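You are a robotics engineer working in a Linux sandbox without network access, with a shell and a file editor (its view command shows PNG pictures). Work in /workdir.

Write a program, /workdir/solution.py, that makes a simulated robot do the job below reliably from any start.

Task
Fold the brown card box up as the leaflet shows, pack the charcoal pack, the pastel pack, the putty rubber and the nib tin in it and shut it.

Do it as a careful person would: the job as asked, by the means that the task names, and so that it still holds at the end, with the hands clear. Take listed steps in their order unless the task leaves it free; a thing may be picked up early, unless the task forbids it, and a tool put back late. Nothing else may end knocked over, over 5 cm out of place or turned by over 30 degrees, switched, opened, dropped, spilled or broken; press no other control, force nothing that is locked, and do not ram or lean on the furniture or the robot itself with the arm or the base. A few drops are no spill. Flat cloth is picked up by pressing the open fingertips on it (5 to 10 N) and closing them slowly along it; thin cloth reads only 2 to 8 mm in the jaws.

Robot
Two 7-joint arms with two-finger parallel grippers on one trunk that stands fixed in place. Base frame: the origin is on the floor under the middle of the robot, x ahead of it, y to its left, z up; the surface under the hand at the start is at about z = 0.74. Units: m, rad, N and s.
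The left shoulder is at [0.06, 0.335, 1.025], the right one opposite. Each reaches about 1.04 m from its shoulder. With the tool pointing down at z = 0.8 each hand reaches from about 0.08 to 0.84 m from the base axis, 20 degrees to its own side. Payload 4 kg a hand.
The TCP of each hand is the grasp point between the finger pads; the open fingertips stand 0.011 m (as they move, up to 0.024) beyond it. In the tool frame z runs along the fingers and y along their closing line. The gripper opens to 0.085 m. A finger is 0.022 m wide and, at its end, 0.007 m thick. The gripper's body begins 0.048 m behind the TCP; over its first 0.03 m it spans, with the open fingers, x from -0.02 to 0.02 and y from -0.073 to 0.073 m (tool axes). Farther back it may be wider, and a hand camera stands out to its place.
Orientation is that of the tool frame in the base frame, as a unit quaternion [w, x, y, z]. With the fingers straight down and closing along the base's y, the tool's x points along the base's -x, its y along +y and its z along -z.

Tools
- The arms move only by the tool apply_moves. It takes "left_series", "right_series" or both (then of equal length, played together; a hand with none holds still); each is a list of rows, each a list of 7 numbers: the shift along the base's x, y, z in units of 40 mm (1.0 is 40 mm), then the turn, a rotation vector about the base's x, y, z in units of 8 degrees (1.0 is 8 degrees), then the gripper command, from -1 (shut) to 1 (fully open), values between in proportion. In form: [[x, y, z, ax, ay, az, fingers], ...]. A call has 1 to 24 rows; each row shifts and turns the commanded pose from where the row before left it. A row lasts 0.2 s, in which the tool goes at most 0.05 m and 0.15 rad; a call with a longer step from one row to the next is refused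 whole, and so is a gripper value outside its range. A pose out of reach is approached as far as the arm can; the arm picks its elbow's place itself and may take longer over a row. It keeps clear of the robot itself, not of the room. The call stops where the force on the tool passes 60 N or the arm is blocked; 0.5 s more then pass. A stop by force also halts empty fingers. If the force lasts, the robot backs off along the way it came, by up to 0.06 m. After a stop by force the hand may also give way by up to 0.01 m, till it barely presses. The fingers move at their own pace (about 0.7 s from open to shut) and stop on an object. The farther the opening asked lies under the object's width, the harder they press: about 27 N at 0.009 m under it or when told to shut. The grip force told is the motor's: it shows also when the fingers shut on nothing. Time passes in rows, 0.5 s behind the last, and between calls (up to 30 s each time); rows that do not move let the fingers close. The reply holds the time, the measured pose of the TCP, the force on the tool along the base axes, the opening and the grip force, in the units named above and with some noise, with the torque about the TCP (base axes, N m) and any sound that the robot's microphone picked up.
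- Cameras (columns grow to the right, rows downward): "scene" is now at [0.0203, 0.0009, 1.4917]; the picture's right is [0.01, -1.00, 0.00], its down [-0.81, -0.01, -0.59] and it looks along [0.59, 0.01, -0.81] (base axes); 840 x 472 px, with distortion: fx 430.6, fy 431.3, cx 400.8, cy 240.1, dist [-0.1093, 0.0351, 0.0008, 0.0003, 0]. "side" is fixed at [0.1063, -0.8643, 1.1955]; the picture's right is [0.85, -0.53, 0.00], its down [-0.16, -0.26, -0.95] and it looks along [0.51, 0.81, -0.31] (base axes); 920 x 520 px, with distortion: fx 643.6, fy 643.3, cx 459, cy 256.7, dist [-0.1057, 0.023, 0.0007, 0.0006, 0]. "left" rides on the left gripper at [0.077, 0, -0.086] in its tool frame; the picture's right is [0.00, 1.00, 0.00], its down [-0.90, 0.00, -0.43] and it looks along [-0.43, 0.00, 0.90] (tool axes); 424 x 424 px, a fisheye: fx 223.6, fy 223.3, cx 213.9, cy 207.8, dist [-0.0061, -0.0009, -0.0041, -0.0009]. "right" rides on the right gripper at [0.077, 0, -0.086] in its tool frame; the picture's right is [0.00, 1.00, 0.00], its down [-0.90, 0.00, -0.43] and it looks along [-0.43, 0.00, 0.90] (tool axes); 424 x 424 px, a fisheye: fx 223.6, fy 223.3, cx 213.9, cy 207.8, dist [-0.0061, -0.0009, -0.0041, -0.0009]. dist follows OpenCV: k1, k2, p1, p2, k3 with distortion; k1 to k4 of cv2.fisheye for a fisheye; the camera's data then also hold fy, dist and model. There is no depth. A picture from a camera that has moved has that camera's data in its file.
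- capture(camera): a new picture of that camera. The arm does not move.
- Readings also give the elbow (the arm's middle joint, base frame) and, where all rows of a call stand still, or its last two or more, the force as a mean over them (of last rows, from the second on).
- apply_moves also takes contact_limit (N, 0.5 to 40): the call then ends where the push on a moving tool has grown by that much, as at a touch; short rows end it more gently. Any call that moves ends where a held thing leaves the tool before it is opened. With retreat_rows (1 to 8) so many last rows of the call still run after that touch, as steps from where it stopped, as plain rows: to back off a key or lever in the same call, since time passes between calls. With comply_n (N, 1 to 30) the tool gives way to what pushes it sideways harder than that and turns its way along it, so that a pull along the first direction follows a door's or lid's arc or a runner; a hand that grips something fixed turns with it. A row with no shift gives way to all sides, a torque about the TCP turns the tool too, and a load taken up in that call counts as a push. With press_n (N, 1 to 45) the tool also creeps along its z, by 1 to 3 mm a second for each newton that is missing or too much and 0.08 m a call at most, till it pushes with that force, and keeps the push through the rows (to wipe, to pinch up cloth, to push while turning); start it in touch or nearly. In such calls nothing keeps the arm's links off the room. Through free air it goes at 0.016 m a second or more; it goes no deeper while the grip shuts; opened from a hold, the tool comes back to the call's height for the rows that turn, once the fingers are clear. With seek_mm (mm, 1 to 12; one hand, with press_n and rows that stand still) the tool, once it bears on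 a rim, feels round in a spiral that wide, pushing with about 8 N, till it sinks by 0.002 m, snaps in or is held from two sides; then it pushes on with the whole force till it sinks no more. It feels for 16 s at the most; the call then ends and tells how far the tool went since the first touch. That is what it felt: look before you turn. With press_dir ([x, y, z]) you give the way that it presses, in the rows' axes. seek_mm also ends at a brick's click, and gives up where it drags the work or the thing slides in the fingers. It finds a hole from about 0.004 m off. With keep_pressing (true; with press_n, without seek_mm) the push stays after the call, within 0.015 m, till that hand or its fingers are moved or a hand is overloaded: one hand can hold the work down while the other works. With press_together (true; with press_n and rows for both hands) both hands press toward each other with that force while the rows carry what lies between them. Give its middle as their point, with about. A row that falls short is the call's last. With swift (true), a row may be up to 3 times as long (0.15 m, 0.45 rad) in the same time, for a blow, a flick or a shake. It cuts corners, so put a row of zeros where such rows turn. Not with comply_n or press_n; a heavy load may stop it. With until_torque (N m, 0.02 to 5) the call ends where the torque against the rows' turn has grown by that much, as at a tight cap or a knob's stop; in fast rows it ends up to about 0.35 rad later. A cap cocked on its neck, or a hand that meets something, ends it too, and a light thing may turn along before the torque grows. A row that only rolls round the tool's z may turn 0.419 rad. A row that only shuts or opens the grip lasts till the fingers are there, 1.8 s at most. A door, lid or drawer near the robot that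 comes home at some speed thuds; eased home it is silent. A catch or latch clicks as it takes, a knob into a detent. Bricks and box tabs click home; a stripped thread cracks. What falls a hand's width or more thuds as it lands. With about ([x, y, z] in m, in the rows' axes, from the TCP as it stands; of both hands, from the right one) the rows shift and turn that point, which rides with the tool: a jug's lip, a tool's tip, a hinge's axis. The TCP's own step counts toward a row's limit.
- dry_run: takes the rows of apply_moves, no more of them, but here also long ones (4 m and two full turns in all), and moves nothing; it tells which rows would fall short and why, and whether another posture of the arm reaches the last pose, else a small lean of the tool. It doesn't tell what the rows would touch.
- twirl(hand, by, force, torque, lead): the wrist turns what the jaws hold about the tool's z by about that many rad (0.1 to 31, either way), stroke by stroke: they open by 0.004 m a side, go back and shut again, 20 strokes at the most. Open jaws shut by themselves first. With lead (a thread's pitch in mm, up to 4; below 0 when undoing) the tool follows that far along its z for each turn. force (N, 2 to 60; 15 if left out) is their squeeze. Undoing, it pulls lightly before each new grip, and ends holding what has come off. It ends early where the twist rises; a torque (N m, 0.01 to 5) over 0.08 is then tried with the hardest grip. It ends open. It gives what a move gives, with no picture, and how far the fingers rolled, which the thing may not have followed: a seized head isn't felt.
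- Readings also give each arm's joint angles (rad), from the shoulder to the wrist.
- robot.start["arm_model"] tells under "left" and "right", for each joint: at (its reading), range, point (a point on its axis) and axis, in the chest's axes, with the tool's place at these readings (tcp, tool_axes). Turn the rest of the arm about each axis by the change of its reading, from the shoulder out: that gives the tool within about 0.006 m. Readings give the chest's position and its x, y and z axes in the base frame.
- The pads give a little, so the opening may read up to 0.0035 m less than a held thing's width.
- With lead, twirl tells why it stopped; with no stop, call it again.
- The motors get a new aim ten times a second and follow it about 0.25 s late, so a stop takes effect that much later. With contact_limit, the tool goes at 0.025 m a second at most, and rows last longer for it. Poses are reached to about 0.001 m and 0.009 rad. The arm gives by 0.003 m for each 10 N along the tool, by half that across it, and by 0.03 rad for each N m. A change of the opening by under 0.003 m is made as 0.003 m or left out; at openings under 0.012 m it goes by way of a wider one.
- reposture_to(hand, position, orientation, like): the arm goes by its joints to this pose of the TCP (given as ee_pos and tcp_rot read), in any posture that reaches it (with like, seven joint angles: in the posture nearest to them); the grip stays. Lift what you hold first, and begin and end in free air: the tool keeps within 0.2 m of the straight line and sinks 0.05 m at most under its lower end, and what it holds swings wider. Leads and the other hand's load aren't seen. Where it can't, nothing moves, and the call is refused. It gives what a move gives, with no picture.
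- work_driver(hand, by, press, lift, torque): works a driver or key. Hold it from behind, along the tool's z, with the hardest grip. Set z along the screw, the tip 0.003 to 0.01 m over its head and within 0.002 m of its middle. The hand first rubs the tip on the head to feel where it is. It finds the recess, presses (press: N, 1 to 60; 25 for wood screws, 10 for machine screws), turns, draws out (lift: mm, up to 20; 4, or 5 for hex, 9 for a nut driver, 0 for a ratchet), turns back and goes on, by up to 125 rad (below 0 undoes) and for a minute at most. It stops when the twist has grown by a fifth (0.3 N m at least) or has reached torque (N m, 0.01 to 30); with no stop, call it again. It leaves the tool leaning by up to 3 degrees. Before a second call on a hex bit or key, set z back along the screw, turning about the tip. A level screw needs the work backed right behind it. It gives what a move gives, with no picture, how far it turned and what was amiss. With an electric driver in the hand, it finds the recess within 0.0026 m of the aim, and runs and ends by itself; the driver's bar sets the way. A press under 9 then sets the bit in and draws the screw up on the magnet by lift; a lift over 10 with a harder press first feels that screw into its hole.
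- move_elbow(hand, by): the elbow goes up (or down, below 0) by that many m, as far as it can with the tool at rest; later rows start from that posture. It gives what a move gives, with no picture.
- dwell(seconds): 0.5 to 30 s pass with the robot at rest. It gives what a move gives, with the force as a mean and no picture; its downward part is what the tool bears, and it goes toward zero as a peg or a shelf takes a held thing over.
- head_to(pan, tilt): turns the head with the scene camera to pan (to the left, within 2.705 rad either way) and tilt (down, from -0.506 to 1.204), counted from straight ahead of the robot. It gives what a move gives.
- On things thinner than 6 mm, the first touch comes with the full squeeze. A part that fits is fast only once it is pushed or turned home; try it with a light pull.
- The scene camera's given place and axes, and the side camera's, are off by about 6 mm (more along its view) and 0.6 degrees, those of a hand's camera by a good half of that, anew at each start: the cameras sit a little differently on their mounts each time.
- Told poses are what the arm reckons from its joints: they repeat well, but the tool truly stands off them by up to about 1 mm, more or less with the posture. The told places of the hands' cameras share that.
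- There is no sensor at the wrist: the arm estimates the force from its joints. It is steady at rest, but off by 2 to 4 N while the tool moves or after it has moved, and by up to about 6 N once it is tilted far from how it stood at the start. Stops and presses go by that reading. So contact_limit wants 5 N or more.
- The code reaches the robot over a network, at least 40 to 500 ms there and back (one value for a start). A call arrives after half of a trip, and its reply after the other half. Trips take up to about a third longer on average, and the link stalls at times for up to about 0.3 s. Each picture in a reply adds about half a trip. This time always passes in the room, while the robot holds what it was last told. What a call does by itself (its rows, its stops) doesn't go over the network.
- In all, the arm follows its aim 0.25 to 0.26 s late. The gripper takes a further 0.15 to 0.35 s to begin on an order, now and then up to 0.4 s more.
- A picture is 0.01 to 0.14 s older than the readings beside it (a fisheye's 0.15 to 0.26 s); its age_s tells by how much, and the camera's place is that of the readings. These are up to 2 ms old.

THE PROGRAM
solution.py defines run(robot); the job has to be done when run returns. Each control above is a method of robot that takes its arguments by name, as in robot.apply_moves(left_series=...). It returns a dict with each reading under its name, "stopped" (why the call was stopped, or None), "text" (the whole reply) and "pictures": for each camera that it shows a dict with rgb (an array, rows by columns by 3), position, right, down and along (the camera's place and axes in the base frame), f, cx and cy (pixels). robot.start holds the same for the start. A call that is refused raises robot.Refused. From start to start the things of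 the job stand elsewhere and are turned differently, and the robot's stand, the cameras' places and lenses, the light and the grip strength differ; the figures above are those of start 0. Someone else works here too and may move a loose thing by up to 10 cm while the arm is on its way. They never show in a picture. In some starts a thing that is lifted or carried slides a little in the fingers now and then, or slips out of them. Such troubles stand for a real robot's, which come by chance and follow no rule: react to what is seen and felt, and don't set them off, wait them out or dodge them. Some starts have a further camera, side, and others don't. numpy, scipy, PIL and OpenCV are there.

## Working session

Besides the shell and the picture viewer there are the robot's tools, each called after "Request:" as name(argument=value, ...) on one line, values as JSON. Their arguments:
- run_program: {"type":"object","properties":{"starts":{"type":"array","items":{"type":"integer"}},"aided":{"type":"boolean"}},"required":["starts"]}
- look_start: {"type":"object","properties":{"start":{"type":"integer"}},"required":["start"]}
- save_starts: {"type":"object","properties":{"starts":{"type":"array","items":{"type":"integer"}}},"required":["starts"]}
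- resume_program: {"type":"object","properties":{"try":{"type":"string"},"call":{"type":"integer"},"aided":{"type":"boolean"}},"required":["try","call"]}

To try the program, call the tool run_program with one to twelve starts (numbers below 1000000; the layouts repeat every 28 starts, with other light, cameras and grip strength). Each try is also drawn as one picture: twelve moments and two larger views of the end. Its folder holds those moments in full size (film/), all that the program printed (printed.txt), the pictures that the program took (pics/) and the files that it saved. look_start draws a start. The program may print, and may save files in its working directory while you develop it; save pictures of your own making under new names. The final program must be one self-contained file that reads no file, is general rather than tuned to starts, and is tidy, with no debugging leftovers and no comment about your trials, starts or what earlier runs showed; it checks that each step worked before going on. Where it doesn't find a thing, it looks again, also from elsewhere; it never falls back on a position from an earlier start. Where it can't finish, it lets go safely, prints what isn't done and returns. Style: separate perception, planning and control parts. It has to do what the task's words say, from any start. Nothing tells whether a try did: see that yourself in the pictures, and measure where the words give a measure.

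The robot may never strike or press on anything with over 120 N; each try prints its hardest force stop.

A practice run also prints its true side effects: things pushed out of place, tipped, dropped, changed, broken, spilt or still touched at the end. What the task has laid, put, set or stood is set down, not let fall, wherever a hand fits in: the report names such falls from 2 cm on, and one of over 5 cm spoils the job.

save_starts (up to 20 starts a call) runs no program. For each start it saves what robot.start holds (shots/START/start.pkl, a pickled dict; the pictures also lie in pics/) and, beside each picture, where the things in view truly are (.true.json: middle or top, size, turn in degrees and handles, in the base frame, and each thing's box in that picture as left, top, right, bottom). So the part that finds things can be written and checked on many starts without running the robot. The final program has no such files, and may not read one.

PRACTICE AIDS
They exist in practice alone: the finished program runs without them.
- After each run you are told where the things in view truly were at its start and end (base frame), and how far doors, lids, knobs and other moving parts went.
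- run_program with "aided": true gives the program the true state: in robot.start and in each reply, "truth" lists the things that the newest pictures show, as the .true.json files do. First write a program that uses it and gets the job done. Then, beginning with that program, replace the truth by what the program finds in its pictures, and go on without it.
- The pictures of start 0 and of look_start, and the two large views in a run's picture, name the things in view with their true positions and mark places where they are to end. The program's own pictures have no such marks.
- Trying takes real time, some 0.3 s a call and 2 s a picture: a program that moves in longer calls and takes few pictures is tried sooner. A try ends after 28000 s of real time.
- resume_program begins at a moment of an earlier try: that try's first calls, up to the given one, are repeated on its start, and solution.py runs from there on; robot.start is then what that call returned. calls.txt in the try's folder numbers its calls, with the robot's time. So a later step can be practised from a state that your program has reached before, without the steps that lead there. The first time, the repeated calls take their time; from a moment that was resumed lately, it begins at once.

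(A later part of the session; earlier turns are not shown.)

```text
truly, parts that move: brown card box front wall turns from 90 (shut) to 0 (open) degrees: -0 at the start, -0 to 90.8 on the way, 89.5 at the end; brown card box left side turns from 90 (shut) to 0 (open) degrees: 0 at the start, 0 to 146.4 on the way, 89.3 at the end; brown card box wall top turns from 90 (shut) to 0 (open) degrees: -0 at the start, -0 to 83 on the way, 80.3 at the end; brown card box back wall turns from 90 (shut) to 0 (open) degrees: -0 at the start, -1 to 90.8 on the way, 87.4 at the end; brown card box right side turns from 90 (shut) to 0 (open) degrees: 0 at the start, 0 to 144.6 on the way, 89.3 at the end; brown card box left front ear turns from 90 (shut) to 0 (open) degrees: -0 at the start, -27.9 to 158.2 on the way, 89.6 at the end; brown card box inner wall turns from 90 (shut) to 0 (open) degrees: -0 at the start, -0 to 125 on the way, 98.7 at the end; brown card box left back ear turns from 90 (shut) to 0 (open) degrees: 0 at the start, -27.9 to 157.3 on the way, 89.6 at the end
Trying to fold the back wall: the right hand is 11 mm off its aim and feels 18 N.
DONE 474 1662

start 3: the program ran to its end; ended at 1247 s after 511 calls; force stops 0; side effects: none; picture: runs/043_start3/film.png
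truly, at the start (base frame, m): brown card box middle [0.46, 0.129, 0.741], turned -73.0 degrees; charcoal pack middle [0.461, -0.291, 0.757], turned -138.0 degrees; brown card box inside top [0.462, 0.13, 0.743], turned -73.0 degrees; pastel pack middle [0.418, -0.236, 0.757], turned -140.0 degrees; putty rubber middle [0.374, -0.181, 0.756], turned -143.0 degrees; nib tin middle [0.331, -0.126, 0.757], turned -142.0 degrees; brown card box back wall middle [0.556, 0.159, 0.741], turned to -0.0 degrees (shut 90.0, open 0.0); goods board middle [0.394, -0.206, 0.744], turned -142.0 degrees; brown card box left back ear middle [0.521, 0.269, 0.741], turned to 0.0 degrees (shut 90.0, open 0.0); brown card box left side middle [0.426, 0.239, 0.741], turned to 0.0 degrees (shut 90.0, open 0.0); brown card box lid middle [0.647, 0.187, 0.741], turned to 0.0 degrees (shut 90.0, open 0.0); brown card box left lid wing middle [0.619, 0.288, 0.741], turned to 0.0 degrees (shut 90.0, open 0.0); brown card box right back ear middle [0.589, 0.049, 0.741], turned to 0.0 degrees (shut 90.0, open 0.0); box leaflet middle [0.82, -0.319, 0.873], turned -98.0 degrees; brown card box right side middle [0.494, 0.019, 0.741], turned to 0.0 degrees (shut 90.0, open 0.0); brown card box front wall middle [0.364, 0.1, 0.741], turned to -0.0 degrees (shut 90.0, open 0.0)
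truly, at the end (base frame, m): brown card box middle [0.486, 0.1, 0.741], turned 0.0 degrees; charcoal pack middle [0.479, 0.105, 0.752], turned -86.0 degrees; brown card box inside top [0.486, 0.102, 0.743], turned 0.0 degrees; pastel pack middle [0.435, 0.107, 0.752], turned -90.0 degrees; putty rubber middle [0.533, 0.08, 0.751], turned -90.0 degrees; nib tin middle [0.535, 0.13, 0.752], turned -172.0 degrees; goods board middle [0.395, -0.206, 0.744], turned -142.0 degrees; brown card box left back ear middle [0.421, 0.174, 0.765], turned to 89.5 degrees (shut 90.0, open 0.0); brown card box back wall middle [0.486, 0.178, 0.765], turned to 87.4 degrees (shut 90.0, open 0.0); brown card box right back ear middle [0.552, 0.173, 0.765], turned to 89.6 degrees (shut 90.0, open 0.0); brown card box lid middle [0.486, 0.107, 0.788], turned to 93.1 degrees (shut 90.0, open 0.0); yellow t-shirt middle [0.532, 0.684, 0.775], its own corners (two of the hem, then the upper outer ends) [[0.506, 0.744, 0.741], [0.554, 0.693, 0.741], [0.52, 0.581, 0.742], [0.492, 0.66, 0.741]], the middle of its top edge [0.511, 0.668, 0.817], 17% lying open; brown card box left lid wing middle [0.4, 0.105, 0.77], turned to 93.5 degrees (shut 90.0, open 0.0); brown card box left side middle [0.394, 0.101, 0.765], turned to 89.3 degrees (shut 90.0, open 0.0); brown card box right lid wing middle [0.572, 0.104, 0.77], turned to 92.8 degrees (shut 90.0, open 0.0); brown card box right side middle [0.578, 0.1, 0.765], turned to 89.3 degrees (shut 90.0, open 0.0)
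truly, parts that move: brown card box back wall turns from 90 (shut) to 0 (open) degrees: -0 at the start, -1.1 to 90.6 on the way, 87.4 at the end; brown card box left back ear turns from 90 (shut) to 0 (open) degrees: 0 at the start, -27.9 to 158.3 on the way, 89.5 at the end; brown card box left side turns from 90 (shut) to 0 (open) degrees: 0 at the start, 0 to 146.7 on the way, 89.3 at the end; brown card box lid turns from 90 (shut) to 0 (open) degrees: 0 at the start, -1 to 93.1 on the way, 93.1 at the end; brown card box left lid wing turns from 90 (shut) to 0 (open) degrees: 0 at the start, 0 to 158.4 on the way, 93.5 at the end; brown card box right back ear turns from 90 (shut) to 0 (open) degrees: 0 at the start, -24.7 to 158 on the way, 89.6 at the end; brown card box right side turns from 90 (shut) to 0 (open) degrees: 0 at the start, 0 to 145 on the way, 89.3 at the end; brown card box front wall turns from 90 (shut) to 0 (open) degrees: -0 at the start, -0 to 90.8 on the way, 89.4 at the end
Trying to fold the left ears in: stopped in row 10 (left hand): the force on the tool changed by as much as was asked; the commanded pose now lies on the row's line, as far along as the tool got.
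DONE 511 1637

start 4: the program ran to its end; ended at 1271 s after 516 calls; force stops 0; side effects: none; picture: runs/043_start4/film.png
truly, at the start (base frame, m): brown card box middle [0.503, 0.227, 0.741], turned -105.0 degrees; charcoal pack middle [0.567, -0.249, 0.757], turned 168.0 degrees; brown card box inside top [0.505, 0.226, 0.743], turned -105.0 degrees; pastel pack middle [0.586, -0.182, 0.757], turned 166.0 degrees; putty rubber middle [0.605, -0.114, 0.756], turned 163.0 degrees; nib tin middle [0.624, -0.047, 0.757], turned 164.0 degrees; brown card box left side middle [0.534, 0.338, 0.741], turned to 0.0 degrees (shut 90.0, open 0.0); brown card box back wall middle [0.6, 0.2, 0.741], turned to -0.0 degrees (shut 90.0, open 0.0); brown card box front wall middle [0.407, 0.254, 0.741], turned to -0.0 degrees (shut 90.0, open 0.0); brown card box left back ear middle [0.63, 0.311, 0.741], turned to 0.0 degrees (shut 90.0, open 0.0); brown card box left front ear middle [0.435, 0.365, 0.741], turned to -0.0 degrees (shut 90.0, open 0.0); brown card box wall top middle [0.381, 0.261, 0.741], turned to -0.0 degrees (shut 90.0, open 0.0); brown card box right side middle [0.473, 0.116, 0.741], turned to 0.0 degrees (shut 90.0, open 0.0); brown card box inner wall middle [0.355, 0.268, 0.741], turned to 0.0 degrees (shut 90.0, open 0.0); brown card box right back ear middle [0.569, 0.09, 0.741], turned to 0.0 degrees (shut 90.0, open 0.0); brown card box right front ear middle [0.374, 0.143, 0.741], turned to -0.0 degrees (shut 90.0, open 0.0)
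truly, at the end (base frame, m): brown card box middle [0.402, 0.209, 0.741], turned -89.0 degrees; charcoal pack middle [0.407, 0.213, 0.752], turned 2.0 degrees; brown card box inside top [0.404, 0.209, 0.743], turned -89.0 degrees; pastel pack middle [0.408, 0.259, 0.752], turned 1.0 degrees; putty rubber middle [0.38, 0.16, 0.751], turned 1.0 degrees; nib tin middle [0.431, 0.159, 0.752], turned 46.0 degrees; brown card box left side middle [0.401, 0.301, 0.765], turned to 88.8 degrees (shut 90.0, open 0.0); brown card box left lid wing middle [0.574, 0.297, 0.817], turned to 96.2 degrees (shut 90.0, open 0.0); brown card box left back ear middle [0.473, 0.276, 0.765], turned to 92.1 degrees (shut 90.0, open 0.0); brown card box left front ear middle [0.328, 0.271, 0.766], turned to 89.6 degrees (shut 90.0, open 0.0); brown card box wall top middle [0.329, 0.208, 0.789], turned to 81.9 degrees (shut 90.0, open 0.0); brown card box inner wall middle [0.332, 0.208, 0.766], turned to 97.2 degrees (shut 90.0, open 0.0); brown card box front wall middle [0.325, 0.208, 0.765], turned to 89.4 degrees (shut 90.0, open 0.0); brown card box back wall middle [0.499, 0.211, 0.753], turned to 29.6 degrees (shut 90.0, open 0.0); brown card box lid middle [0.582, 0.212, 0.8], turned to 0.0 degrees (shut 90.0, open 0.0); brown card box lid flap middle [0.643, 0.213, 0.855], turned to 62.9 degrees (shut 90.0, open 0.0)
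truly, parts that move: brown card box left side turns from 90 (shut) to 0 (open) degrees: 0 at the start, 0 to 146.1 on the way, 88.8 at the end; brown card box back wall turns from 90 (shut) to 0 (open) degrees: -0 at the start, -1.5 to 90.6 on the way, 29.6 at the end; brown card box front wall turns from 90 (shut) to 0 (open) degrees: -0 at the start, -0 to 90.8 on the way, 89.4 at the end; brown card box left back ear turns from 90 (shut) to 0 (open) degrees: 0 at the start, -27.7 to 158.4 on the way, 92.1 at the end; brown card box left front ear turns from 90 (shut) to 0 (open) degrees: -0 at the start, -27.7 to 157.8 on the way, 89.6 at the end; brown card box wall top turns from 90 (shut) to 0 (open) degrees: -0 at the start, -0 to 84 on the way, 81.9 at the end; brown card box right side turns from 90 (shut) to 0 (open) degrees: 0 at the start, 0 to 144.7 on the way, 88.8 at the end; brown card box inner wall turns from 90 (shut) to 0 (open) degrees: 0 at the start, 0 to 126.3 on the way, 97.2 at the end
Trying to fold the left ears in: the left hand is 9 mm off its aim and feels 13 N.
Trying to fold the back wall: the right hand is 10 mm off its aim and feels 16 N.
Trying to shut the lid: the left hand is 12 mm off its aim and feels 2 N.
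Trying to shut the lid: the left hand is 11 mm off its aim and feels 1 N.
Trying to shut the lid: the left hand is 11 mm off its aim and feels 1 N.
Trying to shut the lid: the left hand is 11 mm off its aim and feels 1 N.
Not done: could not shut the lid.

start 5: the program ran to its end; ended at 1242 s after 493 calls; force stops 0; side effects: none; picture: runs/043_start5/film.png
truly, at the start (base frame, m): brown card box middle [0.428, 0.158, 0.741], turned -118.0 degrees; charcoal pack middle [0.353, -0.074, 0.757], turned 17.0 degrees; brown card box inside top [0.429, 0.157, 0.743], turned -118.0 degrees; pastel pack middle [0.37, -0.142, 0.757], turned 15.0 degrees; putty rubber middle [0.387, -0.21, 0.756], turned 13.0 degrees; nib tin middle [0.403, -0.278, 0.757], turned 14.0 degrees; brown card box back wall middle [0.516, 0.11, 0.741], turned to -0.0 degrees (shut 90.0, open 0.0); brown card box left back ear middle [0.57, 0.211, 0.741], turned to 0.0 degrees (shut 90.0, open 0.0); brown card box left side middle [0.483, 0.259, 0.741], turned to 0.0 degrees (shut 90.0, open 0.0); brown card box lid middle [0.6, 0.065, 0.741], turned to 0.0 degrees (shut 90.0, open 0.0); brown card box left lid wing middle [0.652, 0.156, 0.741], turned to 0.0 degrees (shut 90.0, open 0.0); brown card box right back ear middle [0.461, 0.009, 0.741], turned to 0.0 degrees (shut 90.0, open 0.0); brown card box right side middle [0.373, 0.056, 0.741], turned to 0.0 degrees (shut 90.0, open 0.0); brown card box front wall middle [0.34, 0.205, 0.741], turned to -0.0 degrees (shut 90.0, open 0.0); brown card box left front ear middle [0.392, 0.308, 0.741], turned to -0.0 degrees (shut 90.0, open 0.0); brown card box right lid wing middle [0.553, -0.029, 0.741], turned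 to 0.0 degrees (shut 90.0, open 0.0)
truly, at the end (base frame, m): brown card box middle [0.473, 0.118, 0.741], turned -10.0 degrees; charcoal pack middle [0.469, 0.124, 0.752], turned -99.0 degrees; brown card box inside top [0.473, 0.12, 0.743], turned -10.0 degrees; pastel pack middle [0.426, 0.13, 0.752], turned -100.0 degrees; putty rubber middle [0.517, 0.089, 0.751], turned -100.0 degrees; nib tin middle [0.527, 0.139, 0.752], turned -26.0 degrees; goods board middle [0.379, -0.177, 0.744], turned 14.0 degrees; brown card box left back ear middle [0.421, 0.202, 0.765], turned to 89.6 degrees (shut 90.0, open 0.0); brown card box back wall middle [0.486, 0.195, 0.765], turned to 87.4 degrees (shut 90.0, open 0.0); brown card box left lid wing middle [0.389, 0.138, 0.77], turned to 93.0 degrees (shut 90.0, open 0.0); brown card box right back ear middle [0.55, 0.179, 0.765], turned to 89.6 degrees (shut 90.0, open 0.0); brown card box left side middle [0.382, 0.134, 0.765], turned to 89.3 degrees (shut 90.0, open 0.0); brown card box lid middle [0.474, 0.125, 0.788], turned to 93.1 degrees (shut 90.0, open 0.0); yellow t-shirt middle [0.532, 0.684, 0.775], its own corners (two of the hem, then the upper outer ends) [[0.507, 0.744, 0.741], [0.554, 0.693, 0.741], [0.52, 0.58, 0.742], [0.492, 0.66, 0.741]], the middle of its top edge [0.511, 0.668, 0.817], 17% lying open; brown card box right lid wing middle [0.558, 0.108, 0.77], turned to 94.0 degrees (shut 90.0, open 0.0); brown card box right side middle [0.563, 0.102, 0.765], turned to 89.3 degrees (shut 90.0, open 0.0)
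truly, parts that move: brown card box back wall turns from 90 (shut) to 0 (open) degrees: -0 at the start, -1.1 to 90.6 on the way, 87.4 at the end; brown card box left back ear turns from 90 (shut) to 0 (open) degrees: 0 at the start, -27.4 to 157.7 on the way, 89.6 at the end; brown card box left side turns from 90 (shut) to 0 (open) degrees: 0 at the start, 0 to 146 on the way, 89.3 at the end; brown card box lid turns from 90 (shut) to 0 (open) degrees: 0 at the start, -0.9 to 93.1 on the way, 93.1 at the end; brown card box left lid wing turns from 90 (shut) to 0 (open) degrees: 0 at the start, 0 to 157.4 on the way, 93 at the end; brown card box right back ear turns from 90 (shut) to 0 (open) degrees: 0 at the start, -24.7 to 158.5 on the way, 89.6 at the end; brown card box right side turns from 90 (shut) to 0 (open) degrees: 0 at the start, 0 to 145 on the way, 89.3 at the end; brown card box front wall turns from 90 (shut) to 0 (open) degrees: -0 at the start, -0 to 90.7 on the way, 89.5 at the end
DONE 493 1611

start 6: the program ran to its end; ended at 1329 s after 510 calls; force stops 0; side effects: none; picture: runs/043_start6/film.png
truly, at the start (base frame, m): brown card box middle [0.395, 0.139, 0.741], turned -76.0 degrees; charcoal pack middle [0.549, -0.084, 0.757], turned -76.0 degrees; brown card box inside top [0.397, 0.139, 0.743], turned -76.0 degrees; pastel pack middle [0.48, -0.097, 0.757], turned -78.0 degrees; putty rubber middle [0.412, -0.11, 0.756], turned -80.0 degrees; nib tin middle [0.343, -0.123, 0.757], turned -79.0 degrees; brown card box back wall middle [0.492, 0.163, 0.741], turned to -0.0 degrees (shut 90.0, open 0.0); brown card box lid middle [0.585, 0.185, 0.741], turned to 0.0 degrees (shut 90.0, open 0.0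); goods board middle [0.443, -0.104, 0.744], turned -79.0 degrees; brown card box right back ear middle [0.519, 0.051, 0.741], turned to 0.0 degrees (shut 90.0, open 0.0); brown card box left back ear middle [0.465, 0.274, 0.741], turned to 0.0 degrees (shut 90.0, open 0.0); brown card box right lid wing middle [0.613, 0.084, 0.741], turned to 0.0 degrees (shut 90.0, open 0.0); brown card box left lid wing middle [0.563, 0.288, 0.741], turned to 0.0 degrees (shut 90.0, open 0.0); brown card box lid flap middle [0.673, 0.207, 0.741], turned to 0.0 degrees (shut 90.0, open 0.0); box leaflet middle [0.722, -0.319, 0.873], turned -86.0 degrees; brown card box right side middle [0.422, 0.027, 0.741], turned to 0.0 degrees (shut 90.0, open 0.0)
truly, at the end (base frame, m): brown card box middle [0.472, 0.128, 0.741], turned -10.0 degrees; charcoal pack middle [0.468, 0.133, 0.752], turned -100.0 degrees; brown card box inside top [0.473, 0.13, 0.743], turned -10.0 degrees; pastel pack middle [0.424, 0.141, 0.752], turned -100.0 degrees; putty rubber middle [0.515, 0.099, 0.751], turned -100.0 degrees; nib tin middle [0.527, 0.149, 0.752], turned -120.0 degrees; brown card box left back ear middle [0.421, 0.212, 0.765], turned to 89.5 degrees (shut 90.0, open 0.0); brown card box back wall middle [0.486, 0.205, 0.765], turned to 87.4 degrees (shut 90.0, open 0.0); brown card box left lid wing middle [0.389, 0.148, 0.77], turned to 93.8 degrees (shut 90.0, open 0.0); goods board middle [0.443, -0.104, 0.744], turned -79.0 degrees; brown card box left side middle [0.382, 0.145, 0.765], turned to 89.3 degrees (shut 90.0, open 0.0); brown card box lid middle [0.474, 0.135, 0.788], turned to 93.3 degrees (shut 90.0, open 0.0); brown card box right back ear middle [0.55, 0.189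, 0.765], turned to 89.5 degrees (shut 90.0, open 0.0); box leaflet middle [0.722, -0.319, 0.873], turned -86.0 degrees; yellow t-shirt middle [0.532, 0.684, 0.775], its own corners (two of the hem, then the upper outer ends) [[0.506, 0.744, 0.741], [0.554, 0.693, 0.741], [0.52, 0.581, 0.742], [0.492, 0.66, 0.741]], the middle of its top edge [0.511, 0.668, 0.817], 17% lying open; brown card box right lid wing middle [0.558, 0.117, 0.77], turned to 92.8 degrees (shut 90.0, open 0.0)
truly, parts that move: brown card box back wall turns from 90 (shut) to 0 (open) degrees: -0 at the start, -1 to 90.8 on the way, 87.4 at the end; brown card box lid turns from 90 (shut) to 0 (open) degrees: 0 at the start, -0.9 to 93.3 on the way, 93.3 at the end; brown card box right back ear turns from 90 (shut) to 0 (open) degrees: 0 at the start, -22.6 to 158.1 on the way, 89.5 at the end; brown card box left back ear turns from 90 (shut) to 0 (open) degrees: 0 at the start, -42.7 to 158.7 on the way, 89.5 at the end; brown card box right lid wing turns from 90 (shut) to 0 (open) degrees: 0 at the start, 0 to 156.7 on the way, 92.8 at the end; brown card box left lid wing turns from 90 (shut) to 0 (open) degrees: 0 at the start, 0 to 158.9 on the way, 93.8 at the end; brown card box lid flap turns from 90 (shut) to 0 (open) degrees: 0 at the start, 0 to 115.7 on the way, 86.4 at the end; brown card box right side turns from 90 (shut) to 0 (open) degrees: 0 at the start, 0 to 144.2 on the way, 89.3 at the end
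Trying to pack the putty rubber: the right hand holds nothing.
DONE 510 1710

start 7: the program ran to its end; ended at 1494 s after 554 calls; force stops 0; side effects: none; picture: runs/043_start7/film.png
truly, at the start (base frame, m): brown card box middle [0.383, 0.016, 0.741], turned -34.0 degrees; charcoal pack middle [0.554, -0.386, 0.757], turned -131.0 degrees; brown card box inside top [0.384, 0.017, 0.743], turned -34.0 degrees; pastel pack middle [0.504, -0.337, 0.757], turned -133.0 degrees; putty rubber middle [0.454, -0.288, 0.756], turned -135.0 degrees; nib tin middle [0.404, -0.239, 0.757], turned -134.0 degrees; brown card box front wall middle [0.327, -0.067, 0.741], turned to -0.0 degrees (shut 90.0, open 0.0); brown card box wall top middle [0.311, -0.089, 0.741], turned to -0.0 degrees (shut 90.0, open 0.0); brown card box right front ear middle [0.42, -0.133, 0.741], turned to -0.0 degrees (shut 90.0, open 0.0); brown card box inner wall middle [0.297, -0.111, 0.741], turned to 0.0 degrees (shut 90.0, open 0.0); brown card box right side middle [0.478, -0.049, 0.741], turned to 0.0 degrees (shut 90.0, open 0.0); brown card box left front ear middle [0.23, -0.004, 0.741], turned to -0.0 degrees (shut 90.0, open 0.0); brown card box left side middle [0.288, 0.081, 0.741], turned to 0.0 degrees (shut 90.0, open 0.0); brown card box back wall middle [0.44, 0.099, 0.741], turned to -0.0 degrees (shut 90.0, open 0.0); brown card box right back ear middle [0.534, 0.034, 0.741], turned to 0.0 degrees (shut 90.0, open 0.0); goods board middle [0.477, -0.31, 0.744], turned -134.0 degrees
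truly, at the end (base frame, m): brown card box middle [0.392, 0.108, 0.741], turned -1.0 degrees; charcoal pack middle [0.388, 0.112, 0.752], turned -90.0 degrees; brown card box inside top [0.392, 0.11, 0.743], turned -1.0 degrees; pastel pack middle [0.343, 0.112, 0.752], turned -90.0 degrees; putty rubber middle [0.44, 0.086, 0.751], turned -91.0 degrees; nib tin middle [0.443, 0.138, 0.752], turned -165.0 degrees; goods board middle [0.477, -0.31, 0.744], turned -134.0 degrees; yellow t-shirt middle [0.531, 0.584, 0.775], its own corners (two of the hem, then the upper outer ends) [[0.506, 0.644, 0.741], [0.554, 0.593, 0.741], [0.506, 0.485, 0.745], [0.492, 0.56, 0.741]], the middle of its top edge [0.51, 0.568, 0.817], 17% lying open; brown card box back wall middle [0.393, 0.186, 0.765], turned to 87.4 degrees (shut 90.0, open 0.0); brown card box right back ear middle [0.459, 0.181, 0.765], turned to 89.6 degrees (shut 90.0, open 0.0); brown card box left back ear middle [0.328, 0.183, 0.765], turned to 89.6 degrees (shut 90.0, open 0.0); brown card box lid middle [0.392, 0.115, 0.788], turned to 92.9 degrees (shut 90.0, open 0.0); brown card box right lid wing middle [0.478, 0.111, 0.77], turned to 93.2 degrees (shut 90.0, open 0.0); brown card box left lid wing middle [0.307, 0.114, 0.77], turned to 94.1 degrees (shut 90.0, open 0.0); brown card box right side middle [0.484, 0.107, 0.765], turned to 89.2 degrees (shut 90.0, open 0.0); brown card box left side middle [0.3, 0.11, 0.765], turned to 89.2 degrees (shut 90.0, open 0.0)
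truly, parts that move: brown card box front wall turns from 90 (shut) to 0 (open) degrees: -0 at the start, -0.1 to 91.6 on the way, 89.5 at the end; brown card box wall top turns from 90 (shut) to 0 (open) degrees: -0 at the start, -0 to 82.8 on the way, 79 at the end; brown card box right front ear turns from 90 (shut) to 0 (open) degrees: -0 at the start, -26 to 158.3 on the way, 89.6 at the end; brown card box inner wall turns from 90 (shut) to 0 (open) degrees: 0 at the start, 0 to 126 on the way, 100 at the end; brown card box right side turns from 90 (shut) to 0 (open) degrees: 0 at the start, 0 to 145.4 on the way, 89.2 at the end; brown card box left front ear turns from 90 (shut) to 0 (open) degrees: -0 at the start, -27.5 to 159 on the way, 89.6 at the end; brown card box left side turns from 90 (shut) to 0 (open) degrees: 0 at the start, 0 to 146 on the way, 89.2 at the end; brown card box back wall turns from 90 (shut) to 0 (open) degrees: -0 at the start, -1.4 to 90.6 on the way, 87.4 at the end
Trying to lock the front wall: the right hand is 17 mm off its aim and feels 28 N.
Trying to lock the front wall: the right hand is 9 mm off its aim and feels 2 N.
DONE 554 1962

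start 8: the program ran to its end; ended at 1434 s after 495 calls; force stops 0; side effects: none; picture: runs/043_start8/film.png
truly, at the start (base frame, m): brown card box middle [0.403, 0.019, 0.741], turned -30.0 degrees; charcoal pack middle [0.284, -0.287, 0.757], turned 86.0 degrees; brown card box inside top [0.404, 0.021, 0.743], turned -30.0 degrees; pastel pack middle [0.353, -0.296, 0.757], turned 84.0 degrees; putty rubber middle [0.423, -0.305, 0.756], turned 81.0 degrees; nib tin middle [0.492, -0.315, 0.757], turned 82.0 degrees; brown card box front wall middle [0.352, -0.067, 0.741], turned to -0.0 degrees (shut 90.0, open 0.0); brown card box wall top middle [0.339, -0.09, 0.741], turned to -0.0 degrees (shut 90.0, open 0.0); brown card box inner wall middle [0.325, -0.113, 0.741], turned to 0.0 degrees (shut 90.0, open 0.0); brown card box left side middle [0.304, 0.078, 0.741], turned to 0.0 degrees (shut 90.0, open 0.0); brown card box left front ear middle [0.252, -0.011, 0.741], turned to -0.0 degrees (shut 90.0, open 0.0); brown card box right side middle [0.502, -0.039, 0.741], turned to 0.0 degrees (shut 90.0, open 0.0); brown card box right front ear middle [0.45, -0.127, 0.741], turned to -0.0 degrees (shut 90.0, open 0.0); brown card box back wall middle [0.454, 0.106, 0.741], turned to -0.0 degrees (shut 90.0, open 0.0); brown card box left back ear middle [0.354, 0.163, 0.741], turned to 0.0 degrees (shut 90.0, open 0.0); brown card box right back ear middle [0.553, 0.047, 0.741], turned to 0.0 degrees (shut 90.0, open 0.0)
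truly, at the end (base frame, m): brown card box middle [0.375, 0.211, 0.741], turned -90.0 degrees; charcoal pack middle [0.38, 0.208, 0.752], turned 2.0 degrees; brown card box inside top [0.377, 0.211, 0.743], turned -90.0 degrees; pastel pack middle [0.38, 0.26, 0.752], turned -1.0 degrees; putty rubber middle [0.355, 0.163, 0.751], turned 0.0 degrees; nib tin middle [0.405, 0.161, 0.752], turned -38.0 degrees; brown card box left lid wing middle [0.38, 0.296, 0.77], turned to 95.4 degrees (shut 90.0, open 0.0); goods board middle [0.394, -0.301, 0.744], turned 82.0 degrees; brown card box left side middle [0.375, 0.303, 0.765], turned to 89.3 degrees (shut 90.0, open 0.0); brown card box left back ear middle [0.449, 0.276, 0.765], turned to 89.7 degrees (shut 90.0, open 0.0); brown card box left front ear middle [0.302, 0.274, 0.765], turned to 89.6 degrees (shut 90.0, open 0.0); brown card box lid middle [0.382, 0.211, 0.788], turned to 93.1 degrees (shut 90.0, open 0.0); brown card box wall top middle [0.302, 0.211, 0.789], turned to 77.2 degrees (shut 90.0, open 0.0); brown card box back wall middle [0.453, 0.211, 0.765], turned to 87.4 degrees (shut 90.0, open 0.0); yellow t-shirt middle [0.531, 0.584, 0.775], its own corners (two of the hem, then the upper outer ends) [[0.507, 0.644, 0.741], [0.554, 0.593, 0.741], [0.505, 0.486, 0.745], [0.492, 0.56, 0.741]], the middle of its top edge [0.51, 0.568, 0.817], 17% lying open; brown card box lid flap middle [0.31, 0.211, 0.768], turned to 86.6 degrees (shut 90.0, open 0.0)
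truly, parts that move: brown card box front wall turns from 90 (shut) to 0 (open) degrees: -0 at the start, -0 to 90.7 on the way, 89.5 at the end; brown card box wall top turns from 90 (shut) to 0 (open) degrees: -0 at the start, -0 to 83.9 on the way, 77.2 at the end; brown card box inner wall turns from 90 (shut) to 0 (open) degrees: 0 at the start, 0 to 124.7 on the way, 101.7 at the end; brown card box left side turns from 90 (shut) to 0 (open) degrees: 0 at the start, 0 to 145.7 on the way, 89.3 at the end; brown card box left front ear turns from 90 (shut) to 0 (open) degrees: -0 at the start, -26.8 to 158.8 on the way, 89.6 at the end; brown card box right side turns from 90 (shut) to 0 (open) degrees: 0 at the start, 0 to 145.3 on the way, 89.3 at the end; brown card box right front ear turns from 90 (shut) to 0 (open) degrees: -0 at the start, -25.7 to 158 on the way, 89.6 at the end; brown card box back wall turns from 90 (shut) to 0 (open) degrees: -0 at the start, -1.1 to 90.6 on the way, 87.4 at the end
Trying to fold the right ears in: the right hand is 7 mm off its aim and feels 8 N.
Trying to fold the back wall: the right hand is 10 mm off its aim and feels 18 N.
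DONE 495 1850

start 10: the program ran to its end; ended at 1274 s after 449 calls; force stops 0; side effects: none; picture: runs/043_start10/film.png
truly, at the start (base frame, m): brown card box middle [0.448, 0.204, 0.741], turned -109.0 degrees; charcoal pack middle [0.363, -0.029, 0.757], turned 29.0 degrees; brown card box inside top [0.45, 0.203, 0.743], turned -109.0 degrees; pastel pack middle [0.393, -0.092, 0.757], turned 27.0 degrees; putty rubber middle [0.423, -0.156, 0.756], turned 24.0 degrees; nib tin middle [0.453, -0.219, 0.757], turned 25.0 degrees; brown card box back wall middle [0.543, 0.171, 0.741], turned to -0.0 degrees (shut 90.0, open 0.0); brown card box left back ear middle [0.579, 0.28, 0.741], turned to 0.0 degrees (shut 90.0, open 0.0); brown card box right back ear middle [0.505, 0.063, 0.741], turned to 0.0 degrees (shut 90.0, open 0.0); brown card box lid middle [0.633, 0.141, 0.741], turned to 0.0 degrees (shut 90.0, open 0.0); brown card box left side middle [0.485, 0.313, 0.741], turned to 0.0 degrees (shut 90.0, open 0.0); brown card box right side middle [0.411, 0.095, 0.741], turned to 0.0 degrees (shut 90.0, open 0.0); goods board middle [0.41, -0.127, 0.744], turned 25.0 degrees; brown card box front wall middle [0.353, 0.236, 0.741], turned to -0.0 degrees (shut 90.0, open 0.0); brown card box left lid wing middle [0.669, 0.239, 0.741], turned to 0.0 degrees (shut 90.0, open 0.0); brown card box right lid wing middle [0.602, 0.04, 0.741], turned to 0.0 degrees (shut 90.0, open 0.0)
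truly, at the end (base frame, m): brown card box middle [0.481, 0.119, 0.741], turned 0.0 degrees; charcoal pack middle [0.481, 0.124, 0.752], turned 90.0 degrees; brown card box inside top [0.481, 0.121, 0.743], turned 0.0 degrees; pastel pack middle [0.393, -0.092, 0.757], turned 27.0 degrees; putty rubber middle [0.423, -0.156, 0.756], turned 24.0 degrees; nib tin middle [0.453, -0.219, 0.757], turned 25.0 degrees; brown card box lid flap middle [0.482, 0.346, 0.872], turned to 64.6 degrees (shut 90.0, open 0.0); brown card box left lid wing middle [0.397, 0.284, 0.828], turned to 95.6 degrees (shut 90.0, open 0.0); brown card box lid middle [0.482, 0.292, 0.812], turned to -0.9 degrees (shut 90.0, open 0.0); brown card box right lid wing middle [0.568, 0.283, 0.828], turned to 92.6 degrees (shut 90.0, open 0.0); brown card box left back ear middle [0.416, 0.191, 0.766], turned to 92.8 degrees (shut 90.0, open 0.0); brown card box back wall middle [0.482, 0.215, 0.756], turned to 36.7 degrees (shut 90.0, open 0.0); goods board middle [0.41, -0.127, 0.744], turned 25.0 degrees; brown card box right back ear middle [0.547, 0.191, 0.766], turned to 93.3 degrees (shut 90.0, open 0.0); brown card box left side middle [0.389, 0.12, 0.765], turned to 88.8 degrees (shut 90.0, open 0.0); brown card box right side middle [0.573, 0.119, 0.765], turned to 88.8 degrees (shut 90.0, open 0.0)
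truly, parts that move: brown card box back wall turns from 90 (shut) to 0 (open) degrees: -0 at the start, -1.1 to 90.6 on the way, 36.7 at the end; brown card box left back ear turns from 90 (shut) to 0 (open) degrees: 0 at the start, -27.9 to 158.4 on the way, 92.8 at the end; brown card box right back ear turns from 90 (shut) to 0 (open) degrees: 0 at the start, -23.7 to 159.4 on the way, 93.3 at the end; brown card box lid turns from 90 (shut) to 0 (open) degrees: 0 at the start, -0.9 to 0.3 on the way, -0.9 at the end; brown card box left side turns from 90 (shut) to 0 (open) degrees: 0 at the start, 0 to 146.6 on the way, 88.8 at the end; brown card box right side turns from 90 (shut) to 0 (open) degrees: 0 at the start, 0 to 144.6 on the way, 88.8 at the end; brown card box front wall turns from 90 (shut) to 0 (open) degrees: -0 at the start, -0 to 90.9 on the way, 89.6 at the end; brown card box left lid wing turns from 90 (shut) to 0 (open) degrees: 0 at the start, 0 to 160.8 on the way, 95.6 at the end
Trying to fold the left ears in: the left hand is 8 mm off its aim and feels 11 N.
Trying to lock the front wall: the right hand is 10 mm off its aim and feels 3 N.
Not done: nothing like the red one was found.

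start 11: the program ran to its end; ended at 1336 s after 531 calls; force stops 0; side effects: none; picture: runs/043_start11/film.png
truly, at the start (base frame, m): brown card box middle [0.459, 0.068, 0.741], turned -80.0 degrees; charcoal pack middle [0.481, -0.203, 0.757], turned 103.0 degrees; brown card box inside top [0.461, 0.069, 0.743], turned -80.0 degrees; pastel pack middle [0.551, -0.192, 0.757], turned 100.0 degrees; putty rubber middle [0.62, -0.181, 0.756], turned 98.0 degrees; nib tin middle [0.689, -0.169, 0.757], turned 99.0 degrees; goods board middle [0.588, -0.186, 0.744], turned 99.0 degrees; brown card box left side middle [0.439, 0.182, 0.741], turned to 0.0 degrees (shut 90.0, open 0.0); brown card box front wall middle [0.361, 0.051, 0.741], turned to -0.0 degrees (shut 90.0, open 0.0); brown card box left front ear middle [0.339, 0.164, 0.741], turned to -0.0 degrees (shut 90.0, open 0.0); brown card box back wall middle [0.558, 0.086, 0.741], turned to -0.0 degrees (shut 90.0, open 0.0); brown card box left back ear middle [0.538, 0.199, 0.741], turned to 0.0 degrees (shut 90.0, open 0.0); brown card box wall top middle [0.334, 0.046, 0.741], turned to -0.0 degrees (shut 90.0, open 0.0); brown card box inner wall middle [0.308, 0.042, 0.741], turned to -0.0 degrees (shut 90.0, open 0.0); brown card box right side middle [0.479, -0.045, 0.741], turned to 0.0 degrees (shut 90.0, open 0.0); brown card box right front ear middle [0.379, -0.063, 0.741], turned to -0.0 degrees (shut 90.0, open 0.0)
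truly, at the end (base frame, m): brown card box middle [0.421, 0.157, 0.741], turned -1.0 degrees; charcoal pack middle [0.416, 0.161, 0.752], turned 90.0 degrees; brown card box inside top [0.421, 0.159, 0.743], turned -1.0 degrees; pastel pack middle [0.37, 0.161, 0.752], turned 89.0 degrees; putty rubber middle [0.468, 0.135, 0.751], turned 89.0 degrees; nib tin middle [0.47, 0.186, 0.752], turned 68.0 degrees; brown card box back wall middle [0.422, 0.235, 0.765], turned to 87.4 degrees (shut 90.0, open 0.0); brown card box left back ear middle [0.356, 0.231, 0.765], turned to 89.6 degrees (shut 90.0, open 0.0); brown card box right back ear middle [0.487, 0.23, 0.765], turned to 89.6 degrees (shut 90.0, open 0.0); brown card box lid middle [0.421, 0.164, 0.788], turned to 93.1 degrees (shut 90.0, open 0.0); brown card box left lid wing middle [0.336, 0.162, 0.77], turned to 95.8 degrees (shut 90.0, open 0.0); brown card box left side middle [0.329, 0.158, 0.765], turned to 89.3 degrees (shut 90.0, open 0.0); brown card box right lid wing middle [0.506, 0.161, 0.77], turned to 96.5 degrees (shut 90.0, open 0.0); goods board middle [0.589, -0.186, 0.744], turned 99.0 degrees; brown card box right side middle [0.513, 0.156, 0.765], turned to 89.3 degrees (shut 90.0, open 0.0); brown card box wall top middle [0.42, 0.084, 0.789], turned to 78.6 degrees (shut 90.0, open 0.0)
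truly, parts that move: brown card box left side turns from 90 (shut) to 0 (open) degrees: 0 at the start, 0 to 146.9 on the way, 89.3 at the end; brown card box front wall turns from 90 (shut) to 0 (open) degrees: -0 at the start, -0 to 90.7 on the way, 89.5 at the end; brown card box left front ear turns from 90 (shut) to 0 (open) degrees: -0 at the start, -28.7 to 157.7 on the way, 89.6 at the end; brown card box back wall turns from 90 (shut) to 0 (open) degrees: -0 at the start, -0.9 to 90.6 on the way, 87.4 at the end; brown card box left back ear turns from 90 (shut) to 0 (open) degrees: 0 at the start, -28.7 to 158.4 on the way, 89.6 at the end; brown card box wall top turns from 90 (shut) to 0 (open) degrees: -0 at the start, -0 to 82.9 on the way, 78.6 at the end; brown card box inner wall turns from 90 (shut) to 0 (open) degrees: -0 at the start, -0 to 125.6 on the way, 100.3 at the end; brown card box right side turns from 90 (shut) to 0 (open) degrees: 0 at the start, 0 to 145.1 on the way, 89.3 at the end
Trying to fold the right ears in: the right hand is 8 mm off its aim and feels 9 N.
Trying to pack the charcoal pack: the right hand holds nothing.
DONE 531 1684

start 12: the program ran to its end; ended at 1302 s after 495 calls; force stops 0; side effects: none; picture: runs/043_start12/film.png
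truly, at the start (base frame, m): brown card box middle [0.55, 0.276, 0.741], turned -110.0 degrees; charcoal pack middle [0.334, -0.063, 0.757], turned 72.0 degrees; brown card box inside top [0.552, 0.276, 0.743], turned -110.0 degrees; pastel pack middle [0.4, -0.088, 0.757], turned 70.0 degrees; putty rubber middle [0.465, -0.113, 0.756], turned 68.0 degrees; nib tin middle [0.53, -0.139, 0.757], turned 69.0 degrees; goods board middle [0.435, -0.102, 0.744], turned 69.0 degrees; brown card box front wall middle [0.456, 0.31, 0.741], turned to -0.0 degrees (shut 90.0, open 0.0); box leaflet middle [0.732, -0.255, 0.873], turned -89.0 degrees; brown card box wall top middle [0.431, 0.319, 0.741], turned to -0.0 degrees (shut 90.0, open 0.0); brown card box inner wall middle [0.406, 0.328, 0.741], turned to 0.0 degrees (shut 90.0, open 0.0); brown card box right front ear middle [0.415, 0.203, 0.741], turned to -0.0 degrees (shut 90.0, open 0.0); brown card box left front ear middle [0.493, 0.419, 0.741], turned to -0.0 degrees (shut 90.0, open 0.0); brown card box right side middle [0.511, 0.168, 0.741], turned to 0.0 degrees (shut 90.0, open 0.0); brown card box left side middle [0.59, 0.384, 0.741], turned to 0.0 degrees (shut 90.0, open 0.0); brown card box back wall middle [0.645, 0.242, 0.741], turned to -0.0 degrees (shut 90.0, open 0.0)
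truly, at the end (base frame, m): brown card box middle [0.482, 0.118, 0.741], turned -11.0 degrees; charcoal pack middle [0.478, 0.124, 0.752], turned 81.0 degrees; brown card box inside top [0.483, 0.12, 0.743], turned -11.0 degrees; pastel pack middle [0.435, 0.132, 0.752], turned 79.0 degrees; putty rubber middle [0.526, 0.09, 0.751], turned 79.0 degrees; nib tin middle [0.538, 0.137, 0.752], turned 28.0 degrees; brown card box left back ear middle [0.432, 0.202, 0.765], turned to 89.6 degrees (shut 90.0, open 0.0); brown card box back wall middle [0.497, 0.194, 0.765], turned to 87.4 degrees (shut 90.0, open 0.0); goods board middle [0.435, -0.102, 0.744], turned 69.0 degrees; brown card box left lid wing middle [0.399, 0.138, 0.77], turned to 93.9 degrees (shut 90.0, open 0.0); brown card box left side middle [0.392, 0.135, 0.765], turned to 89.3 degrees (shut 90.0, open 0.0); brown card box lid middle [0.484, 0.125, 0.788], turned to 93.1 degrees (shut 90.0, open 0.0); brown card box right back ear middle [0.56, 0.178, 0.765], turned to 89.7 degrees (shut 90.0, open 0.0); box leaflet middle [0.732, -0.255, 0.873], turned -89.0 degrees; brown card box right lid wing middle [0.568, 0.106, 0.77], turned to 93.1 degrees (shut 90.0, open 0.0); brown card box left front ear middle [0.407, 0.058, 0.765], turned to 89.6 degrees (shut 90.0, open 0.0)
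truly, parts that move: brown card box front wall turns from 90 (shut) to 0 (open) degrees: -0 at the start, -0 to 90.7 on the way, 89.5 at the end; brown card box wall top turns from 90 (shut) to 0 (open) degrees: -0 at the start, -0 to 84.8 on the way, 80.8 at the end; brown card box inner wall turns from 90 (shut) to 0 (open) degrees: 0 at the start, 0 to 126.1 on the way, 98.3 at the end; brown card box right front ear turns from 90 (shut) to 0 (open) degrees: -0 at the start, -23.8 to 158.4 on the way, 89.6 at the end; brown card box left front ear turns from 90 (shut) to 0 (open) degrees: -0 at the start, -24.6 to 158.1 on the way, 89.6 at the end; brown card box right side turns from 90 (shut) to 0 (open) degrees: 0 at the start, 0 to 144.6 on the way, 89.3 at the end; brown card box left side turns from 90 (shut) to 0 (open) degrees: 0 at the start, 0 to 144.9 on the way, 89.3 at the end; brown card box back wall turns from 90 (shut) to 0 (open) degrees: -0 at the start, -0.9 to 90.6 on the way, 87.4 at the end
DONE 495 1674
```

```bash
cd /workdir
grep -h -E "MOVED|PRINT|^== " runs/043_start0/log.txt | cut -c1-150; for s in 1 2 3 4 5 6 7 8 10 11 12; do echo "-- $s"; grep -E "MOVED" runs/043_start$s/log.txt | cut -c1-150 | grep -v "card box" ; grep -c "MOVED.*card box" runs/043_start$s/log.txt; done
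```

```text
== raise the left side 29 71
== slide the box 54 155
== raise the right side 71 199
== fold the left ears in 96 266
PRINT Trying to fold the left ears in: stopped in row 13 (left hand): the force on the tool changed by as much as was asked; the commanded pose now li
PRINT Trying to fold the left ears in: the left hand is 93 mm off its aim and feels 2 N.
PRINT Trying to fold the left ears in: the left hand is 93 mm off its aim and feels 2 N.
PRINT Trying to fold the left ears in: the left hand is 93 mm off its aim and feels 1 N.
PRINT Not done: could not fold the left ears in.
-- 1
   MOVED 460 apply_moves putty rubber [50. 15.  0.] 2
4
-- 2
9
-- 3
3
-- 4
9
-- 5
2
-- 6
   MOVED 414 apply_moves putty rubber [52. -3.  0.] 1
   MOVED 415 apply_moves putty rubber [47. -2.  0.] -1
2
-- 7
4
-- 8
11
-- 10
0
-- 11
   MOVED 387 apply_moves charcoal pack [-15.  74. -58.] -3
2
-- 12
2
```

```bash
cd /workdir && cut -c1-170 runs/043_start0/log.txt | sed -n '1,200p' | grep -v "^glance" | tail -62
```

```text
look 54 [571.4 185.7  38. ]  err [-1.8  3.2  0.2] {'LS': (84, 86)} 
== slide the box 54 155
   56 fly l [-91.4  -0.7 110. ] w50 F[-1.7 -0.7  0. ]  [-0.2  1.  -1.2  1.6  0.9  1.2 -0.3]
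   59  l [-91.4   0.3  21.6] w50 F[-1.1 -0.1  0.2]  
   60  l [-91.4   0.3  21.3] w3 F[-2.7 -0.7  0. ] LS=90 
   62  l [-24.2 159.4  22.9] w3 F[-0.8 -0.4 -1.4]  
   63  l [-24.4 159.5  21.8] w3 F[-0.5  0.2  0.8]  
   64  l [-24.3 159.4  21.8] w32 F[ 0.  -0.8  0.7] LS=84 
   65  l [-24.3 159.3  90.8] w32 F[-1.3 -1.2 -0.4]  
look 71 [453.3 203.4 -90.4]  err [0.3 1.2 0.6] {} 
== raise the right side 71 199
   73 fly l [-35.2  -0.9 109.6] w60 F[ 2.8 -1.9 -1. ]  [-0.9  0.9 -1.1  1.9  0.4  0.7  1.2]
   76  l [-34.7  -0.1  11.3] w60 F[ 2.6 -0.3 -1.1]  
   77 press l [-35.2   1.1   8. ] w65 F[ 1.8 -3.1 31.7]  
   79 fly r [126.8   0.2 112.1] w40 F[-0.7 -0.3 -0.5]  [ 0.2  1.  -1.1  1.4  0.9  1.2  1.7]
   82  r [127.1   0.8  11.6] w40 F[ 0.2 -0.4  0. ]  
   83  r [115.3   1.9   2.9] w44 F[19.9 -4.4 10.4]  
   84  r [102.3   2.2  34.6] w43 F[15.3 -1.9  8.7] RS=43 
   85  r [126.9  -0.2   4.1] w40 F[0.4 0.1 2.7] RS=13 
   87  r [45.8 -0.2 28.1] w42 F[ 8.6 -2.4 10.1] RS=146 RBE=-28 RFE=-28 
   88  r [90.  -1.2 77.4] w40 F[-0.4 -2.1 -1.9] RS=86 RBE=-13 RFE=-13 
look 96 [453.8 205.4 -89.8]  err [0.2 1.  0.3] {'RS': (86, 88)} 
# fold_ears 96
== fold the left ears in 96 266
   98 fly r [ 34.7  -0.7 109.8] w60 F[-0.5 -2.8  1.5]  [ 0.1  1.1 -1.1  1.5  0.9  0.7  0.2]
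   101  r [34.9 -0.8 11.3] w60 F[ 0.6 -0.2  1.1]  
   102 press r [35.2  0.7  8.8] w62 F[ 3.8 -2.7 15. ]  
   104 fly l [-122.3  107.5   85.3] w0 F[ 1.3 -1.4  0.2]  [-0.9  1.  -1.3  1.7  0.9  0.9  2.6]
   107  l [-121.8  107.5   11.4] w0 F[ 1.5 -1.7 -0.5]  
   108  l [-72.1  97.5  11.9] w0 F[0.9 1.7 0. ] LS=91 LBE=66 
   109  l [-91.6  92.5  14.1] w50 F[ 0.5 -0.9 -1.5] LBE=85 
   110  l [-87.   37.2  14.6] w50 F[1.3 1.3 0.1] LS=82 LBE=145 
   112  l [-84.   37.2  13.4] w20 F[-1.8  0.7 -1.6] LS=91 LBE=161 
   113  l [-82.8  36.4  14.2] w56 F[ 1.4 -2.1  0.3] LS=84 LBE=135 
   114  l [-77.4  92.1  84.2] w60 F[ 4.9 -3.1 -6.5] FW=3 BW=6 LID=2 LS=60 LBE=92 RS=90 
   ! 115 stopped in row 4 (right hand): the held thing left the tool; the commanded pose is now the measured one 
   116  l [-120.4 -107.6   89.7] w55 F[ 5.   2.1 -4.1] BW=4 LS=46 LBE=142 RS=24 RBE=-0 RFE=-0 
   ! 117 stopped in row 13 (left hand): the force on the tool changed by as much as was asked; the commanded pose now lies on the row's line, as far along as the tool got
   117  l [-123.9 -109.5   36.2] w55 F[ 0.4 -3.3  0.3] FW=1 BW=0 LS=65 RS=-0 
PRINT Trying to fold the left ears in: stopped in row 13 (left hand): the force on the tool changed by as much as was asked; the commanded pose now lies on the row's line
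look 126 [381.9 228.7 -42.9]  err [ 86.1 -15.2 -43.7] {'LS': (68, 84), 'LBE': (96, -6), 'LFE': (-6, -6)} LID=-0 LS=68 LBE=96
   128 fly r [ 35.8  -0.3 110. ] w60 F[-1.6 -0.4  1.3] RS=22 [ 0.3  1.2 -1.2  1.   0.6  1.2  1.3]
   131  r [35.9  0.  11.9] w60 F[0.6 0.  1. ]  
   132 press r [36.1  0.3  8.3] w61 F[ 0.9 -2.2 15. ]  
   134 fly l [-121.8 -107.7  178.1] w0 F[ 0.8 -1.4 -1.6]  [-1.6  0.7 -2.3  2.5  0.5  0.8  1.3]
PRINT Trying to fold the left ears in: the left hand is 93 mm off its aim and feels 2 N.
   ! 136 stopped in row 3 (right hand): the held thing left the tool; the commanded pose is now the measured one 
look 142 [381.9 228.7 -42.9]  err [-0.1  2.3  0.2] {'LS': (68, 70), 'LBE': (96, 98), 'LFE': (-6, -4)} 
   144 fly r [ 35.3   0.  109.6] w60 F[ 0.2 -0.9  0.3]  [ 0.3  1.2 -1.2  1.   0.6  1.2  1.3]
   147  r [35.9 -0.5 12.2] w60 F[ 0.2 -0.4  0.5]  
   148 press r [35.9  0.4  8.5] w62 F[ 2.2 -1.6 14.3]  
   150 fly l [-121.5 -108.8  178.1] w0 F[ 1.5 -1.5  0.8]  [-1.6  0.7 -2.3  2.5  0.5  0.8  1.3]
PRINT Trying to fold the left ears in: the left hand is 93 mm off its aim and feels 2 N.
look 158 [383.1 228.8 -42.7]  err [-0.3  2.   0.2] {'LS': (68, 69), 'LBE': (96, 98), 'LFE': (-6, -3)} 
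   160 fly r [ 35.3   0.9 110.1] w60 F[-1.5 -1.6  2. ]  [ 0.3  1.2 -1.2  1.   0.6  1.3  1.3]
   163  r [34.8  1.  12.2] w60 F[ 1.1  0.9 -0.1]  
   164 press r [34.8  1.4  8.5] w62 F[ 1.5 -2.2 14.4]  
   166 fly l [-121.6 -108.5  178.1] w0 F[ 0.1  0.1 -0.6]  [-1.6  0.7 -2.3  2.5  0.5  0.8  1.3]
PRINT Trying to fold the left ears in: the left hand is 93 mm off its aim and feels 1 N.
   ! 168 stopped in row 3 (right hand): the held thing left the tool; the commanded pose is now the measured one 
look 174 [382.9 228.7 -42.9]  err [-0.3  1.8  0.3] {'LS': (68, 69), 'LBE': (96, 102), 'LFE': (-6, -4)} 
PRINT Not done: could not fold the left ears in.
```

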